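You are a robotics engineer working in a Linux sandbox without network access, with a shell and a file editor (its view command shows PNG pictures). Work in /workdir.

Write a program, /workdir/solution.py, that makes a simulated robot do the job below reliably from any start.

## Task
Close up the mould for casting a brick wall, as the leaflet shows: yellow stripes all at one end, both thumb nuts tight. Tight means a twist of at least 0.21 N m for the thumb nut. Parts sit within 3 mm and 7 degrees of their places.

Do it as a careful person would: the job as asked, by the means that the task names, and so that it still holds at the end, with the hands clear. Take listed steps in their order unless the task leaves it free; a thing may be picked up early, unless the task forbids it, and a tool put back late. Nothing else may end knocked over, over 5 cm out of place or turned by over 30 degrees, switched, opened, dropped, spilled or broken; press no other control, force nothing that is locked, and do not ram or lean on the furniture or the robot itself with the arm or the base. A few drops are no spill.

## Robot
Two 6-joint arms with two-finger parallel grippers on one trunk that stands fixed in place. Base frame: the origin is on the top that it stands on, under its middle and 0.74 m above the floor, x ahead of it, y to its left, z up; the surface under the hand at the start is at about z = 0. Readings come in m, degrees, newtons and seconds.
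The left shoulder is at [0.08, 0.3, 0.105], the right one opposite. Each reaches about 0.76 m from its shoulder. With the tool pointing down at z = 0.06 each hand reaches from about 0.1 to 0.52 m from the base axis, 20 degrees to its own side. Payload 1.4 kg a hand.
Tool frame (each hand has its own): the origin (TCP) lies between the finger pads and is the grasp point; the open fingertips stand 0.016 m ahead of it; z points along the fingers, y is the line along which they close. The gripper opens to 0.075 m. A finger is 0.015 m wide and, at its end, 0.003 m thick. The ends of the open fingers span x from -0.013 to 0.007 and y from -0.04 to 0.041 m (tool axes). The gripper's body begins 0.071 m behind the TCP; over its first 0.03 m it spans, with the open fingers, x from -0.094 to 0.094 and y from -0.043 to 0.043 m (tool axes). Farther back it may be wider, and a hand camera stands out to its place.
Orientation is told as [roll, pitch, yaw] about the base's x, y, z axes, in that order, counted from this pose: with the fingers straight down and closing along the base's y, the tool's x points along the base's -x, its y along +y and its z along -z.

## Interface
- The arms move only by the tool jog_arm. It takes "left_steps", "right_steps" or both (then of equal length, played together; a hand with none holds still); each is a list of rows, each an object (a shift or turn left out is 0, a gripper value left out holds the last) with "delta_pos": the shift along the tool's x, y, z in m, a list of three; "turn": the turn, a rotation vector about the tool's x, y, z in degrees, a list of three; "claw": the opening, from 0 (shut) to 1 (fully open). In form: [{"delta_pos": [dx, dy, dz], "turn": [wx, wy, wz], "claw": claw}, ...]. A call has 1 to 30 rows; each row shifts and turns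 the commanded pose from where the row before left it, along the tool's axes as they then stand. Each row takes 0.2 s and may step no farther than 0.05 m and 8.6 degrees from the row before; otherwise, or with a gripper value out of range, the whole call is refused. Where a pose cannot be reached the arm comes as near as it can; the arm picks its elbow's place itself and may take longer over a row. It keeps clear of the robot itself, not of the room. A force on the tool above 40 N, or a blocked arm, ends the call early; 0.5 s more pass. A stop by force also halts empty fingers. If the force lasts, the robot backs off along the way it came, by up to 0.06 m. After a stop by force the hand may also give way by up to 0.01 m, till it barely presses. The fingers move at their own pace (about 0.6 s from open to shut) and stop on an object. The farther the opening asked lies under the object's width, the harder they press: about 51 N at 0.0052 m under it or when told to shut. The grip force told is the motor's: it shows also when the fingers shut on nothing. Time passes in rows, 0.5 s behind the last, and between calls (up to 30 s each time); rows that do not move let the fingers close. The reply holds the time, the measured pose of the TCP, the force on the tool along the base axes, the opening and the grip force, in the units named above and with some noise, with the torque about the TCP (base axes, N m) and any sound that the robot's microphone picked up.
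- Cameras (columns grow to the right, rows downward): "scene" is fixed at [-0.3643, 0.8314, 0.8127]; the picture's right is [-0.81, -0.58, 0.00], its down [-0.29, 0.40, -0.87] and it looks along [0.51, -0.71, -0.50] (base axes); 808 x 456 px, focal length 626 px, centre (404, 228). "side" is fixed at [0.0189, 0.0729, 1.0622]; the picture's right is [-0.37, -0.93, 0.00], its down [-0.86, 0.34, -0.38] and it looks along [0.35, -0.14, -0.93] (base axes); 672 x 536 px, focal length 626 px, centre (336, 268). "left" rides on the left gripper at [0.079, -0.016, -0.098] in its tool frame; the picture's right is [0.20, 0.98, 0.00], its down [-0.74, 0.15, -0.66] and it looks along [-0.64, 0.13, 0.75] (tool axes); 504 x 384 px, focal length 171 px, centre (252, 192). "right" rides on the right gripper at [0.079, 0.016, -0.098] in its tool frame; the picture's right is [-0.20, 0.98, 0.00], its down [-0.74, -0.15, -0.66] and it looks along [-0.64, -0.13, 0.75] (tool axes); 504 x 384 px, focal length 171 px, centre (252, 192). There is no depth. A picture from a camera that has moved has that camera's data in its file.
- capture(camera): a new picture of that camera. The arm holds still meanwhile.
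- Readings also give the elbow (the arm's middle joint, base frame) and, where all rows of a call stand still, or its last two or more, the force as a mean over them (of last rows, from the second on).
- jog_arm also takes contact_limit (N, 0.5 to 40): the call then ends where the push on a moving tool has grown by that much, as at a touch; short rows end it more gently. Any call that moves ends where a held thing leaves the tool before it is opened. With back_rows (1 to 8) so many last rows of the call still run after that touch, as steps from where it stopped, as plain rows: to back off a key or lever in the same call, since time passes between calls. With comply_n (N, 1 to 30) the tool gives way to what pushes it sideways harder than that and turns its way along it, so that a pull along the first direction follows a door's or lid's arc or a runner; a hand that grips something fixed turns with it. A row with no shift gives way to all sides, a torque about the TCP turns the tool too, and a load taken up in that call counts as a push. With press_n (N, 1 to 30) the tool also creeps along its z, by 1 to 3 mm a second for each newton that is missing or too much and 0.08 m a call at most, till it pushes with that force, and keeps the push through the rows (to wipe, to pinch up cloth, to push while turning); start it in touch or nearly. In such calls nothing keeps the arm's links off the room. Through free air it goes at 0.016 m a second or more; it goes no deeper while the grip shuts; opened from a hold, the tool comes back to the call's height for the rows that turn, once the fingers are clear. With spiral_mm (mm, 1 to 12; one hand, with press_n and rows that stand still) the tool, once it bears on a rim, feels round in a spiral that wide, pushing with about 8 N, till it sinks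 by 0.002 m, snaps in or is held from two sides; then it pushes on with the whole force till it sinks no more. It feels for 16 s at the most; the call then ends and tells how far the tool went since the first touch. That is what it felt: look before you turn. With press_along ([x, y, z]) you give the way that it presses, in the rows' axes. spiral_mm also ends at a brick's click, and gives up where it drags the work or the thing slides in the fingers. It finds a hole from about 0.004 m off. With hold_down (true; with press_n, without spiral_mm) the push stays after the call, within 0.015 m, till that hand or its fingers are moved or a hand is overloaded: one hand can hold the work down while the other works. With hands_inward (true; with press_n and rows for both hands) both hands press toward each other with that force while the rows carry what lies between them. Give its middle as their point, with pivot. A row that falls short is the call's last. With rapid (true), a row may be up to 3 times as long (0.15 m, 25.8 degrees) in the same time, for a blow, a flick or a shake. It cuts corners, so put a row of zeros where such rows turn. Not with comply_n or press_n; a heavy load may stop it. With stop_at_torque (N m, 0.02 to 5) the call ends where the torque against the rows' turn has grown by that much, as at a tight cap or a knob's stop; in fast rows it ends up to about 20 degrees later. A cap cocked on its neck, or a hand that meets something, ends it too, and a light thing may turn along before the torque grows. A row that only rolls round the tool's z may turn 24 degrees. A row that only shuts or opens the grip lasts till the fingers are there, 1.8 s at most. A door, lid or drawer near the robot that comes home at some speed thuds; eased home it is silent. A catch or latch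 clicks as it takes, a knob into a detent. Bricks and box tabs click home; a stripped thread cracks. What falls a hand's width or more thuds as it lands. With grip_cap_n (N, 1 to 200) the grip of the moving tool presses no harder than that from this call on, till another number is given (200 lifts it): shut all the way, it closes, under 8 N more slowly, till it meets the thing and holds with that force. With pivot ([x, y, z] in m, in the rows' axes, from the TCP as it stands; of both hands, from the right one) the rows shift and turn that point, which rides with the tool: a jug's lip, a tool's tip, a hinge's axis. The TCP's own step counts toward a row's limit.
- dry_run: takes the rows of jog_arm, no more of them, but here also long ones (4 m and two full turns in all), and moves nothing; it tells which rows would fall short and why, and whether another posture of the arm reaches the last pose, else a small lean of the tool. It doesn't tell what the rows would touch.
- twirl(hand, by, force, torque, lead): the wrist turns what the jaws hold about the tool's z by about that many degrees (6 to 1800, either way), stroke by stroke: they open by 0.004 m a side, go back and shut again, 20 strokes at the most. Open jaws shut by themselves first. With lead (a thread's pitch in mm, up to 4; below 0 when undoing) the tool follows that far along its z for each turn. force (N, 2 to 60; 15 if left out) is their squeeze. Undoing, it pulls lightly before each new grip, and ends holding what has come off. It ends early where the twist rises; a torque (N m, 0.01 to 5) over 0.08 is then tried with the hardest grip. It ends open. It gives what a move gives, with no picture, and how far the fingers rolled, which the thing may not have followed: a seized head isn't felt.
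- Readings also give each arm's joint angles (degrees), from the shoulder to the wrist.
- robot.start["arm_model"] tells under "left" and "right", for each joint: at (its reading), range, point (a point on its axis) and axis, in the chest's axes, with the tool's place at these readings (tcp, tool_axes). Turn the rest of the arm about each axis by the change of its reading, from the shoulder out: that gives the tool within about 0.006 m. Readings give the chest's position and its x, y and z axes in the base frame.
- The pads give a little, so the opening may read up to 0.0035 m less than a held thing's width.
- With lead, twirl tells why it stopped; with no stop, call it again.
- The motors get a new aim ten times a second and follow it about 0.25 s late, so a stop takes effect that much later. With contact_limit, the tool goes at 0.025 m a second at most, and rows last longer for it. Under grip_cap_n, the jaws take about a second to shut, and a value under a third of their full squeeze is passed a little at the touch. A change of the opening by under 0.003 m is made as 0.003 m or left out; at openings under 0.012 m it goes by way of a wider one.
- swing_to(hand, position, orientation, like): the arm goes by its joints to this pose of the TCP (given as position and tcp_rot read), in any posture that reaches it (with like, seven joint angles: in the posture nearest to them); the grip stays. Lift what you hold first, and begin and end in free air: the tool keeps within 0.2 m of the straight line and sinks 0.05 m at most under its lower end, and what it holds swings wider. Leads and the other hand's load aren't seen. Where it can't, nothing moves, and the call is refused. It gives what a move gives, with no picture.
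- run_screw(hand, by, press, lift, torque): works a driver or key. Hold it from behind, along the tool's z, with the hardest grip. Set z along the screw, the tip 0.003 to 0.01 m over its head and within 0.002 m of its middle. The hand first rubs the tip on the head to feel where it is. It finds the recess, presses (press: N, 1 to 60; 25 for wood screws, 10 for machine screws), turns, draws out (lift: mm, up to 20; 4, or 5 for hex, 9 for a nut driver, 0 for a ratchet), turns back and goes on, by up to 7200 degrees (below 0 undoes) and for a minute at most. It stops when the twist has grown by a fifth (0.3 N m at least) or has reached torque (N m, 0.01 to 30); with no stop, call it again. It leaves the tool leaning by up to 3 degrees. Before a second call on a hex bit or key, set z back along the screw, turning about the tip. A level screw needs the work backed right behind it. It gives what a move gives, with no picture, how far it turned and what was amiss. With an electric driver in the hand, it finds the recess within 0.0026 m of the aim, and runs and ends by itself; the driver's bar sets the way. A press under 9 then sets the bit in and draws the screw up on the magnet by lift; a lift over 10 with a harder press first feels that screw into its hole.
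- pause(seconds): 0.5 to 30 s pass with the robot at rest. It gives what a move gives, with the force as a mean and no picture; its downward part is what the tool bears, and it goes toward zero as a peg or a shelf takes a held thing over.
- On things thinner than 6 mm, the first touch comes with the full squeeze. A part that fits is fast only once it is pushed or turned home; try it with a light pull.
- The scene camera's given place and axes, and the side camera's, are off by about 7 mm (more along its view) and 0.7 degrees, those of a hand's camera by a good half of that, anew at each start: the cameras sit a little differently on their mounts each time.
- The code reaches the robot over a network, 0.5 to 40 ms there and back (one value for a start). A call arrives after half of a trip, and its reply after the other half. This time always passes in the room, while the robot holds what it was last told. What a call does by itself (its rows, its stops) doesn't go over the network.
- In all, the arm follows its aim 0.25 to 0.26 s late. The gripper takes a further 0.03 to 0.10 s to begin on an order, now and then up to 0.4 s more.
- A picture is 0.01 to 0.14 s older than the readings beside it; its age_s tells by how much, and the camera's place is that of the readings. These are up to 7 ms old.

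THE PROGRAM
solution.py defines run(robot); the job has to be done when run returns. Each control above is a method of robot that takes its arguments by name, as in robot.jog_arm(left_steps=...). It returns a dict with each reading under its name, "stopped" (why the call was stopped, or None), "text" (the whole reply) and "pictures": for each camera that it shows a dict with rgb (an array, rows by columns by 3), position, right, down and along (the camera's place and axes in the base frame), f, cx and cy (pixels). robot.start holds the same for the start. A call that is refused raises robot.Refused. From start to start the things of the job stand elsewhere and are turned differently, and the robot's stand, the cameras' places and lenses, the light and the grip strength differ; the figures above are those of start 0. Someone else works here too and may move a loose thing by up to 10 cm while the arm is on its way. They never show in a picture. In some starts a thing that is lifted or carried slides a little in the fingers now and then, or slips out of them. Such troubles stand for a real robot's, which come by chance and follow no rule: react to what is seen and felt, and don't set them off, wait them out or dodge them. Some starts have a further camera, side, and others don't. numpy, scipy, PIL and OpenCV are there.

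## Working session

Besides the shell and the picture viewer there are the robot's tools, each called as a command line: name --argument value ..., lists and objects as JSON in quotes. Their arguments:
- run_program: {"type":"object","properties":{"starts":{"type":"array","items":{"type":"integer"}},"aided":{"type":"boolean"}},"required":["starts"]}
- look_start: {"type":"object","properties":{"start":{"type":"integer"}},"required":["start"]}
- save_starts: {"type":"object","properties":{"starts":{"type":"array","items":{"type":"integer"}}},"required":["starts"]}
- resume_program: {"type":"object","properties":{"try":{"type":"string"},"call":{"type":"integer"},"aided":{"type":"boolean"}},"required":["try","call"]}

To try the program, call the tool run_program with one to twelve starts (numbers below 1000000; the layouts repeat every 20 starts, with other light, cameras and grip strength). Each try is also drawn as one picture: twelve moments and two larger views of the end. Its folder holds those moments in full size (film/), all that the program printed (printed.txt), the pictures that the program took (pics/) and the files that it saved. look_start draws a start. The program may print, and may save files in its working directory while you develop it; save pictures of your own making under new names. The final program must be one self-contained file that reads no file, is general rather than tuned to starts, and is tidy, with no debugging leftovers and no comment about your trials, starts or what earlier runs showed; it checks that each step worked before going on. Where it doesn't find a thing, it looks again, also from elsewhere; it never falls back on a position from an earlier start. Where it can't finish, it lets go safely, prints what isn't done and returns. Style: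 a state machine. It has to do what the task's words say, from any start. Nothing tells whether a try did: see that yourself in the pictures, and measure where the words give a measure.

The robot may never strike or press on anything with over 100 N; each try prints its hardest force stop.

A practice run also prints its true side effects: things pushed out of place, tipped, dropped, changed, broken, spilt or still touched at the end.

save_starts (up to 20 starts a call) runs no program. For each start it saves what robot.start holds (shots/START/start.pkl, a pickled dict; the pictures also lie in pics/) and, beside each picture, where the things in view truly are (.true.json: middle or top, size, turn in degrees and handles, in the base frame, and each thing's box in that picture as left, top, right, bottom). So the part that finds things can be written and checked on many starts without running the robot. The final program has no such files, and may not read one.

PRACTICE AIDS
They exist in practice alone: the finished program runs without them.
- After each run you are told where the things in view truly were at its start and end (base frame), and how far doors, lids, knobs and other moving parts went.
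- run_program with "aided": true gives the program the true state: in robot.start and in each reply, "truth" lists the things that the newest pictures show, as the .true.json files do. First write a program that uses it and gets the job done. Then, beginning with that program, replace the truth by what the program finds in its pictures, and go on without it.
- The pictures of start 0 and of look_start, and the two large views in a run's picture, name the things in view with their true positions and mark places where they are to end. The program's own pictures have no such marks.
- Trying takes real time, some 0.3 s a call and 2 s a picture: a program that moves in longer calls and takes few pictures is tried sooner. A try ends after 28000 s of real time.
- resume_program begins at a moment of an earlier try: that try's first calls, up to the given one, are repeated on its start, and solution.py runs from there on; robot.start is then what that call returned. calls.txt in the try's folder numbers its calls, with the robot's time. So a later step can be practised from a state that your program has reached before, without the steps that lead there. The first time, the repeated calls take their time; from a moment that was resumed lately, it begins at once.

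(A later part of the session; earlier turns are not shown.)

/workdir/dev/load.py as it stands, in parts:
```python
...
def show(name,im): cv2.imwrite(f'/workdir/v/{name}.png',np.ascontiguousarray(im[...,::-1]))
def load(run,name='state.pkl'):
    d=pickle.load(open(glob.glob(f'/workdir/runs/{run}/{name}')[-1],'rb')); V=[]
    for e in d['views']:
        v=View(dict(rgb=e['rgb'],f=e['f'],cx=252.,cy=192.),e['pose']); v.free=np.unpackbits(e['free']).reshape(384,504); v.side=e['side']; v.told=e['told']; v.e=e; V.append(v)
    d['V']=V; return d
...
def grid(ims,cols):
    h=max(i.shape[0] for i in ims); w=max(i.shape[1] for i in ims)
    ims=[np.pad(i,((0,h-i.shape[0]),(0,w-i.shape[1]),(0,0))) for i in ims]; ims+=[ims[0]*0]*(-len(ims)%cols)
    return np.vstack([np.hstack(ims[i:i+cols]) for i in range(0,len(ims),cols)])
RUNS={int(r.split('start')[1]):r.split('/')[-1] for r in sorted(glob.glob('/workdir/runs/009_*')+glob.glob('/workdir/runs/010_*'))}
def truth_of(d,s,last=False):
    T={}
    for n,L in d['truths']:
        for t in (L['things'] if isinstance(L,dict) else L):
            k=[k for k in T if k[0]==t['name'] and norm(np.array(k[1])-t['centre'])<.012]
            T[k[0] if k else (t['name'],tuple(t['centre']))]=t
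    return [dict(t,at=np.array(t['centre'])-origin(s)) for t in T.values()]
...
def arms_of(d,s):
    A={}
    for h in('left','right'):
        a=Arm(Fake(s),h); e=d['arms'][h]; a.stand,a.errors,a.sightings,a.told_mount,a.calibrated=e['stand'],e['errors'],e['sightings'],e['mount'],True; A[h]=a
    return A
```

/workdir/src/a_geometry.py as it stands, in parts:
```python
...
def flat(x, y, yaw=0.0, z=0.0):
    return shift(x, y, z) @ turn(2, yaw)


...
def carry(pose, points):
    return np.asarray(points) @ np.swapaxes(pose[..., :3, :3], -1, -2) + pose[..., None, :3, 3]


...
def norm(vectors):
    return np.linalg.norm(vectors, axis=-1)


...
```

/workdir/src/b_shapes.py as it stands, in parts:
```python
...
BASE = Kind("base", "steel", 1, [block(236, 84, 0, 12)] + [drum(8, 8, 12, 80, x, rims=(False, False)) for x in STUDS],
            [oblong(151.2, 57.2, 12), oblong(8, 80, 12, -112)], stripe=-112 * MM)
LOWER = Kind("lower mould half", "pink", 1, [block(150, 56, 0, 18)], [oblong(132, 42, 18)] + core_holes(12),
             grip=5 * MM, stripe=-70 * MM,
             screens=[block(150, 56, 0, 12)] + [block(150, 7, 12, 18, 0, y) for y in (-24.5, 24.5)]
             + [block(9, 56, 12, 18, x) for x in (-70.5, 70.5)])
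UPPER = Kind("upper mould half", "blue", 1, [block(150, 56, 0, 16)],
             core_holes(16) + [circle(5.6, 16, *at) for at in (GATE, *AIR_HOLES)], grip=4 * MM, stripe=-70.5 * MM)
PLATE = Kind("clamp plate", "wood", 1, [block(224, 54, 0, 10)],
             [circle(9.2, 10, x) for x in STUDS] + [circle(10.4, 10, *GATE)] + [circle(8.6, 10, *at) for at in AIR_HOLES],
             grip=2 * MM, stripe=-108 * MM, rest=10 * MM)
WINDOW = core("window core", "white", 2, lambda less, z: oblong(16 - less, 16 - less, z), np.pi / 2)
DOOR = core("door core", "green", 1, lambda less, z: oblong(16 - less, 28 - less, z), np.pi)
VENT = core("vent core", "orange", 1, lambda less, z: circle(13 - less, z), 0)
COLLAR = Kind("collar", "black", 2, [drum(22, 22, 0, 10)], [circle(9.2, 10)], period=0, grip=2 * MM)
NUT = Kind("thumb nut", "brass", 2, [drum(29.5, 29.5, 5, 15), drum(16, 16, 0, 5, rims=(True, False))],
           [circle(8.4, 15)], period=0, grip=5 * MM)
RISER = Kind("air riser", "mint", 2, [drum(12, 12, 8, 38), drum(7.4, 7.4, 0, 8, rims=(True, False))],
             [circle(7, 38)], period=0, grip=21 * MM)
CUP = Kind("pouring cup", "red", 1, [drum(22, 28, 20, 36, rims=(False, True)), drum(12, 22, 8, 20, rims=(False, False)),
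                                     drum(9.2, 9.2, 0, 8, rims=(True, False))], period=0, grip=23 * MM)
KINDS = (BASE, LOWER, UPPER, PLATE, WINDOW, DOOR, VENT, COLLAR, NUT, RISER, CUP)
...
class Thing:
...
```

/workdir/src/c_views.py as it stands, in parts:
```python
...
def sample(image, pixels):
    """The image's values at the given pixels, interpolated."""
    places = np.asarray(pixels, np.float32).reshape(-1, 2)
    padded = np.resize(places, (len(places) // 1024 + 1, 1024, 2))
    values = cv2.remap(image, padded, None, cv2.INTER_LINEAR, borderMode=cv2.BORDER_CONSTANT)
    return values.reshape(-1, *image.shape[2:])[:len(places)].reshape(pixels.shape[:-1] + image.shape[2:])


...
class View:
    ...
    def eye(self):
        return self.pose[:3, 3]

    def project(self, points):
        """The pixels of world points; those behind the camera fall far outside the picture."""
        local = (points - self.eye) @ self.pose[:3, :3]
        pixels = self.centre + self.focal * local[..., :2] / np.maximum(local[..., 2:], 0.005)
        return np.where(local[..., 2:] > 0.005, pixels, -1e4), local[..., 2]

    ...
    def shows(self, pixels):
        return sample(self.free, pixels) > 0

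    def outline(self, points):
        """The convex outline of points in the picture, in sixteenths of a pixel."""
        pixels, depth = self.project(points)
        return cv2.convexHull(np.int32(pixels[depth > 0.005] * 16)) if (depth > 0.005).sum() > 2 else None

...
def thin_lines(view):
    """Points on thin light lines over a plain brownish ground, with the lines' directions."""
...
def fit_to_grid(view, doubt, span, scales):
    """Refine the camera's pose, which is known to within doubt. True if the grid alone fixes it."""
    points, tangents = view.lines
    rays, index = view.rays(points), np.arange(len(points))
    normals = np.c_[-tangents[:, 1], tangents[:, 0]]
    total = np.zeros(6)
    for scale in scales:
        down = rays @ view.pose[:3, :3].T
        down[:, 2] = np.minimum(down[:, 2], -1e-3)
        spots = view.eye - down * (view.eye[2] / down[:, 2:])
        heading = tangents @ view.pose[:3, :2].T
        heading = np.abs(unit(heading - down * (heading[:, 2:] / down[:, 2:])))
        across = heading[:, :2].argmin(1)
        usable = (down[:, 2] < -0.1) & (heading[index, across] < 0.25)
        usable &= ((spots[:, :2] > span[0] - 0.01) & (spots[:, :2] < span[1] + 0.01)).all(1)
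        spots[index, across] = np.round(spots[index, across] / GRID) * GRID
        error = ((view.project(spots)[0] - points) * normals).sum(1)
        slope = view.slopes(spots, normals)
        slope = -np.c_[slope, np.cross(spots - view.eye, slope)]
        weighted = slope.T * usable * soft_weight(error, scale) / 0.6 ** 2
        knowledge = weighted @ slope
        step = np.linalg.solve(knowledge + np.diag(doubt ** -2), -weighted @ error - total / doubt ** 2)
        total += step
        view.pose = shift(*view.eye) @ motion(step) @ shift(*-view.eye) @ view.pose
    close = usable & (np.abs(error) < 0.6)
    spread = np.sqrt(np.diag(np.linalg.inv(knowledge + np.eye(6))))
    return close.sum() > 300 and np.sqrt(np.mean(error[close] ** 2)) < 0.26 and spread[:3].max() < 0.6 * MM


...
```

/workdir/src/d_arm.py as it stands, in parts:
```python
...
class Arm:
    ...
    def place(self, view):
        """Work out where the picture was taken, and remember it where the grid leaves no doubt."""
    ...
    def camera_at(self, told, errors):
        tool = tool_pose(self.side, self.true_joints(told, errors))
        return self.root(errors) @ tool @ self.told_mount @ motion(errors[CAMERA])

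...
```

View /workdir/v/a.png

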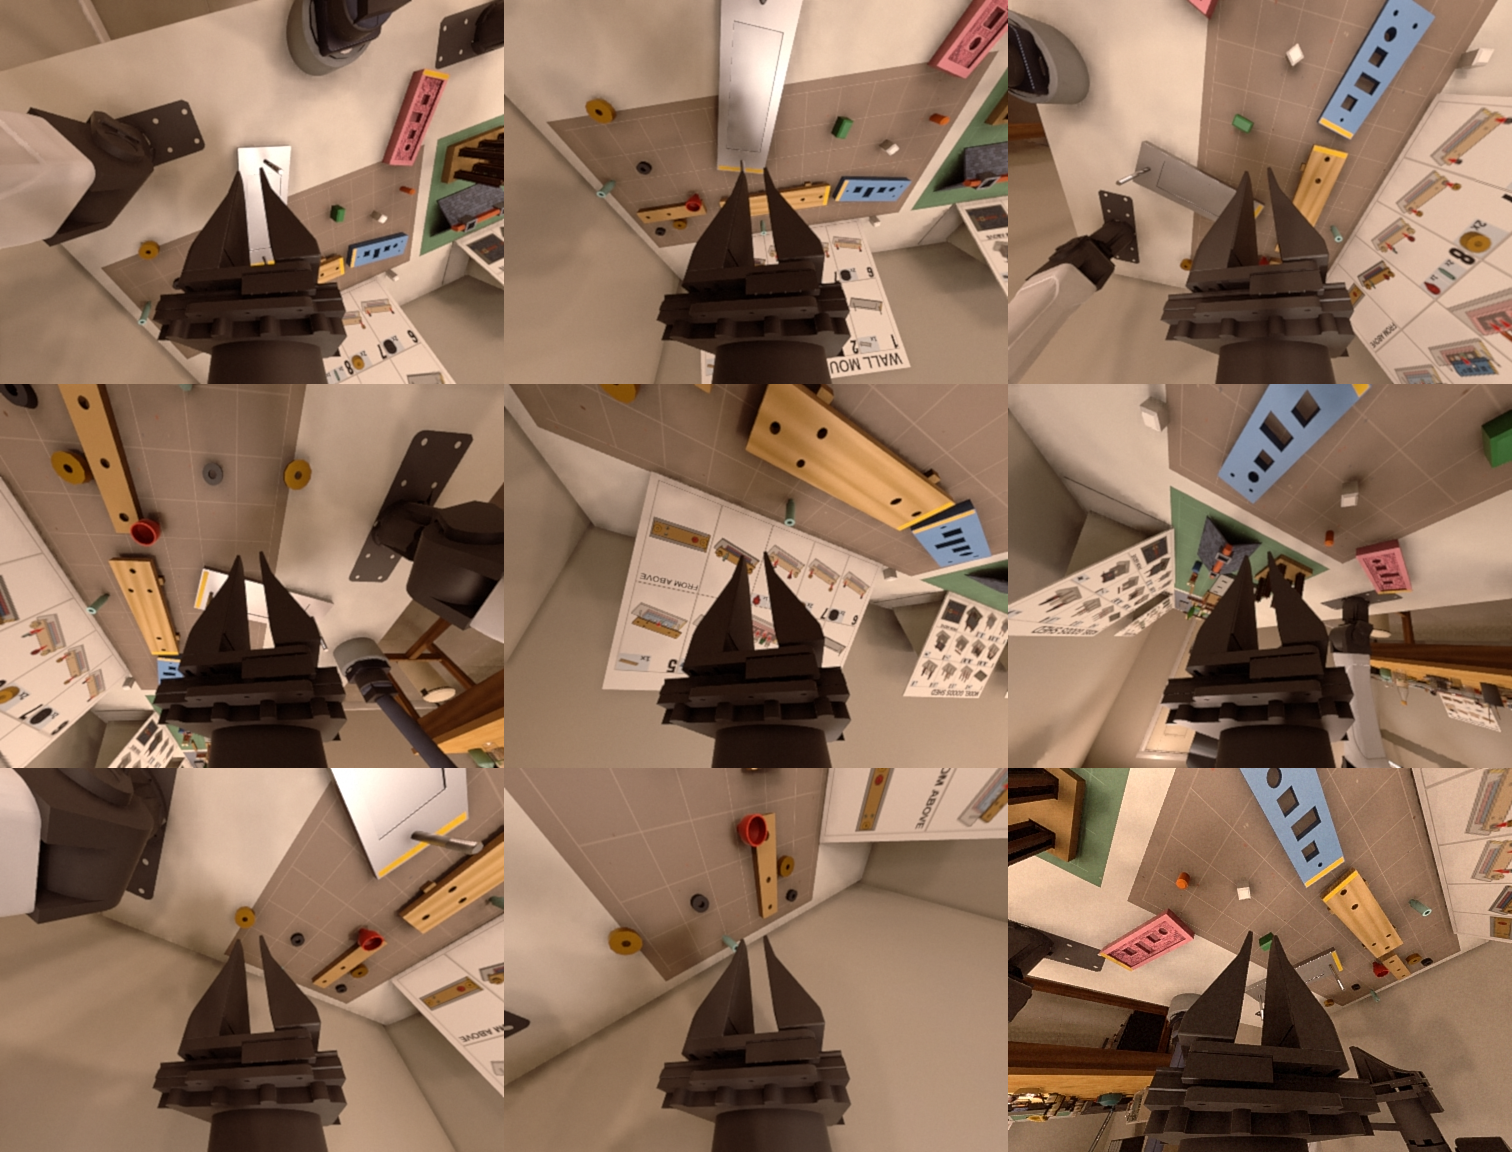

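```bash
cd /workdir/dev; python3 - <<'E'
s=open('/workdir/src/c_views.py').read()
s=s.replace('''    close = usable & (np.abs(error) < 0.6)
''','''    close = usable & (np.abs(error) < 0.6)
    view.dbg=(len(points),usable.sum(),close.sum(),np.sqrt(np.mean(error[close] ** 2)),np.sqrt(np.diag(np.linalg.inv(knowledge + np.eye(6))))[:3].max()*1000)
''')
open('/workdir/src/c_views.py','w').write(s)
from load import *
for s in (103,114,118):
    d=load(RUNS[s]); A=arms_of(d,s)
    for v in d['V']:
        if v.side=='left':
            v.lines=thin_lines(v); a=A['left']; n=len(a.sightings); a.place(v); print(s,len(a.sightings)-n,np.round(getattr(v,'dbg',0),2),v.eye,(v.eye-a.camera_at(v.told,a.errors)[:3,3])*1000)
E
```

```text
103 0 [1403.   1033.    915.      0.18    0.72] [0.09 0.01 0.3 ] [ 0.14  0.29 -0.94]
103 1 [1774.   1383.   1197.      0.17    0.49] [ 0.15 -0.02  0.28] [0.03 0.01 0.23]
103 1 [1463.   1036.    970.      0.17    0.24] [-0.03  0.02  0.21] [-0.42 -0.29 -0.05]
103 1 [1115.    799.    587.      0.2     0.58] [-0.08 -0.06  0.32] [-0.17 -0.3   0.32]
103 1 [1237.    871.    662.      0.18    0.42] [-0.02 -0.05  0.27] [ 0.09  0.18 -0.12]
103 0 [339.    53.    45.     0.25  82.06] [-0.16  0.15  0.31] [-0.62 -0.13 -0.44]
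103 0 [1135.    381.    358.      0.15    1.21] [0.3  0.11 0.25] [-0.21 -0.15  0.46]
103 0 [964.   506.   498.     0.17   0.69] [0.03 0.13 0.23] [0.15 0.41 0.03]
103 0 [531.   222.   222.     0.15   2.2 ] [-0.13  0.11  0.25] [ 0.75 -0.19 -0.06]
103 0 [675.   227.   223.     0.13   1.66] [-0.11  0.13  0.25] [ 0.12 -0.07 -0.13]
103 1 [1222.    756.    691.      0.19    0.36] [-0.12 -0.06  0.18] [ 0.08  0.18 -0.44]
114 1 [1573.   1063.    824.      0.18    0.38] [ 0.03 -0.03  0.22] [-0.03 -0.02 -0.1 ]
114 1 [1636.   1339.   1212.      0.2     0.26] [ 0.02 -0.13  0.25] [0.02 0.36 0.41]
114 1 [1979.   1586.   1362.      0.2     0.26] [-0.02 -0.2   0.29] [ 0.31  0.58 -0.09]
114 1 [1666.   1290.   1160.      0.18    0.39] [ 0.03 -0.23  0.3 ] [-0.1  -0.77 -0.07]
114 1 [1371.   1090.    956.      0.21    0.31] [ 0.03 -0.    0.24] [-0.25 -0.21 -0.14]
114 0 [509.    72.    65.     0.21  33.75] [-0.21 -0.03  0.28] [-0.05 -0.12  0.22]
114 0 [542.  119.  104.    0.2   4.7] [-0.2  -0.1   0.32] [-0.17  0.58  0.63]
114 0 [739.   134.   124.     0.24   6.48] [-0.24 -0.33  0.27] [ 0.09 -0.11  0.52]
114 0 [623.   314.   273.     0.23   1.42] [-0.23 -0.29  0.23] [-0.26 -0.08  0.13]
114 0 [1327.   1094.   1070.      0.15    0.84] [ 0.18 -0.11  0.25] [-0.75 -0.23 -1.28]
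114 0 [758.   450.   429.     0.19   0.88] [0.18 0.11 0.22] [-0.54 -1.6  -1.14]
118 1 [1521.   1423.   1238.      0.17    0.35] [ 0.16 -0.06  0.27] [-0.24  0.04 -0.02]
118 1 [1320.   1133.   1109.      0.21    0.25] [-0.04 -0.15  0.25] [-0.6   0.19 -0.13]
118 1 [1896.   1532.   1222.      0.17    0.3 ] [-0.02 -0.22  0.27] [ 0.2   0.02 -0.25]
118 1 [1975.   1645.   1404.      0.17    0.29] [ 0.04 -0.24  0.24] [-0.07 -0.26  0.13]
118 1 [1514.   1000.    915.      0.16    0.35] [ 0.01 -0.03  0.22] [ 0.41 -0.3   0.26]
118 0 [307.    81.    61.     0.17   2.57] [-0.18 -0.08  0.31] [-0.07  0.14  0.08]
118 0 [363.   110.    44.     0.38 133.84] [-0.2  -0.01  0.29] [-0.32 -0.08 -0.27]
118 0 [484.    80.    72.     0.19  37.22] [-0.23 -0.01  0.26] [0.02 0.45 0.05]
118 0 [557.   359.   352.     0.19   2.16] [-0.21 -0.29  0.26] [-1.54  0.36  0.14]
118 0 [1106.   1024.    918.      0.15    0.66] [ 0.14 -0.13  0.25] [-0.08  0.16  1.02]
118 1 [1379.   1255.   1053.      0.16    0.28] [ 0.12 -0.08  0.24] [0.52 0.29 0.14]
```

```bash
cd /workdir/dev; sed -i '/view.dbg=/d; s/return close.sum() > 300 and np.sqrt(np.mean(error\[close\] \*\* 2)) < 0.26 and spread\[:3\].max() < 0.6 \* MM/return close.sum() > 250 and np.sqrt(np.mean(error[close] ** 2)) < 0.26 and spread[:3].max() < 1.3 * MM/' ../src/c_views.py
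cat >> load.py <<'E'
NAMES={'mould clamp base':BASE,'lower mould half':LOWER,'upper mould half':UPPER,'plywood clamp plate':PLATE,'window core':WINDOW,'door core':DOOR,'round vent core':VENT,'pressure collar':COLLAR,'thumb nut':NUT,'air riser':RISER,'pouring cup':CUP}
def true_things(d,s):
    out=[]
    for t in truth_of(d,s):
        if t['name'] in NAMES:
            k=NAMES[t['name']]; th=Thing(k,flat(*t['at'][:2],np.radians(t['yaw']),k.rest)); th.tilt=t['tilt']; out.append(th)
    return out
E
python3 - <<'E'
from load import *
X=np.stack(np.broadcast_arrays(np.arange(0.005,.3,.01)[:,None],np.arange(-.605,0,.01),0),-1).reshape(-1,3)
S={k.name:[] for k in KINDS}; S['mat']=[]; S['table']=[]
Y=np.stack(np.broadcast_arrays(np.arange(-.14,-.03,.01)[:,None],np.arange(-.605,0,.01),0),-1).reshape(-1,3)
for s,r in RUNS.items():
    d=load(r); T=true_things(d,s)
    for v in d['V']:
        uv=v.project(X)[0]; ok=v.shows(uv)&(norm(X-v.eye)<.45)
        if ok.sum()<200: continue
        L=np.log(cv2.GaussianBlur(v.rgb.astype(np.float32),(0,0),.7)+10); m=np.median(sample(L,uv)[ok],0); L-=m
        S['mat'].append(sample(L,uv)[ok][::20]); uv=v.project(Y)[0]; S['table'].append(sample(L,uv)[v.shows(uv)&(norm(Y-v.eye)<.45)][::10])
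        for t in T:
            if t.tilt or norm(t.middle-v.eye)>.4: continue
            M=np.zeros_like(v.free)
            for so in t.kind.solids[:1]:
                o=v.outline(carry(t.pose,so.corners))
                if o is not None: cv2.fillConvexPoly(M,o,1,shift=4)
            P=L[(cv2.erode(M,np.ones((4,4)))&v.free)>0]; S[t.kind.name].append(P[np.random.default_rng(0).permutation(len(P))[:60]])
ims=[]
for k,P in S.items():
    P=np.vstack(P); a,b,l=P[:,0]-P[:,1],P[:,2]-P[:,1],P.mean(1)
    print(k,'rg',np.percentile(a,[3,15,50,85,97]),'bg',np.percentile(b,[3,15,50,85,97]),'l',np.percentile(l,[3,15,50,85,97]))
    H=[np.histogram2d(-y,x,130,r)[0] for x,y,r in((a,b,[[-1,1.6],[-1.1,1.5]]),(l,b,[[-1,1.6],[-1.8,.8]]))]
    im=np.vstack([cv2.applyColorMap(np.uint8(np.log1p(h)/np.log1p(h.max())*255),cv2.COLORMAP_INFERNO)[...,::-1] for h in H]); im=cv2.resize(im,None,fx=1.7,fy=1.7)
    for c in((int(1.1*85),85),(int(1.8*85),85+221)): cv2.drawMarker(im,c,(0,255,0),0,200)
    cv2.putText(im,k,(2,12),0,.45,(255,255,255)); ims.append(im)
show('a',grid(ims,7))
E
```

```text
base rg [-0.22 -0.15 -0.11 -0.04  0.05] bg [-0.58  0.05  0.14  0.18  0.22] l [-0.33  0.03  0.37  0.66  0.78]
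lower mould half rg [0.09 0.24 0.34 0.45 0.61] bg [-0.55  0.06  0.17  0.2   0.23] l [-0.87 -0.41  0.06  0.29  0.42]
upper mould half rg [-0.38 -0.35 -0.32 -0.18  0.01] bg [-0.16  0.29  0.34  0.39  0.47] l [-1.21 -0.68  0.24  0.33  0.41]
clamp plate rg [0.03 0.05 0.07 0.11 0.27] bg [-0.75 -0.35 -0.23 -0.17 -0.12] l [-0.78  0.    0.2   0.31  0.39]
window core rg [-0.18 -0.12 -0.06  0.02  0.09] bg [-0.11 -0.04  0.06  0.11  0.14] l [-0.56 -0.26  0.32  0.62  0.71]
door core rg [-0.66 -0.6  -0.47 -0.28 -0.11] bg [-0.59 -0.5  -0.36 -0.2  -0.08] l [-1.48 -1.21 -0.51 -0.15  0.07]
vent core rg [0.28 0.38 0.49 0.71 0.81] bg [-1.05 -0.89 -0.67 -0.41 -0.19] l [-1.26 -1.02 -0.5  -0.06  0.12]
collar rg [-0.07 -0.02  0.06  0.18  0.28] bg [-0.1  -0.01  0.07  0.11  0.16] l [-1.95 -1.56 -0.97 -0.6  -0.33]
thumb nut rg [0.02 0.13 0.2  0.31 0.5 ] bg [-1.38 -1.29 -1.08 -0.78 -0.25] l [-1.43 -0.96 -0.61 -0.34  0.24]
air riser rg [-0.33 -0.3  -0.26 -0.2  -0.12] bg [-0.11 -0.04  0.05  0.13  0.16] l [-0.83 -0.49 -0.12  0.18  0.41]
pouring cup rg [0.17 0.83 1.19 1.46 1.6 ] bg [-0.29 -0.2  -0.06  0.08  0.2 ] l [-1.83 -1.64 -1.21 -0.74 -0.43]
mat rg [-0.31 -0.04  0.01  0.07  0.31] bg [-0.39 -0.14  0.02  0.11  0.33] l [-0.85 -0.23  0.01  0.21  0.51]
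table rg [-0.14 -0.1  -0.07 -0.01  0.35] bg [-0.05  0.02  0.06  0.11  0.17] l [-1.04 -0.03  0.34  0.5   0.64]
```

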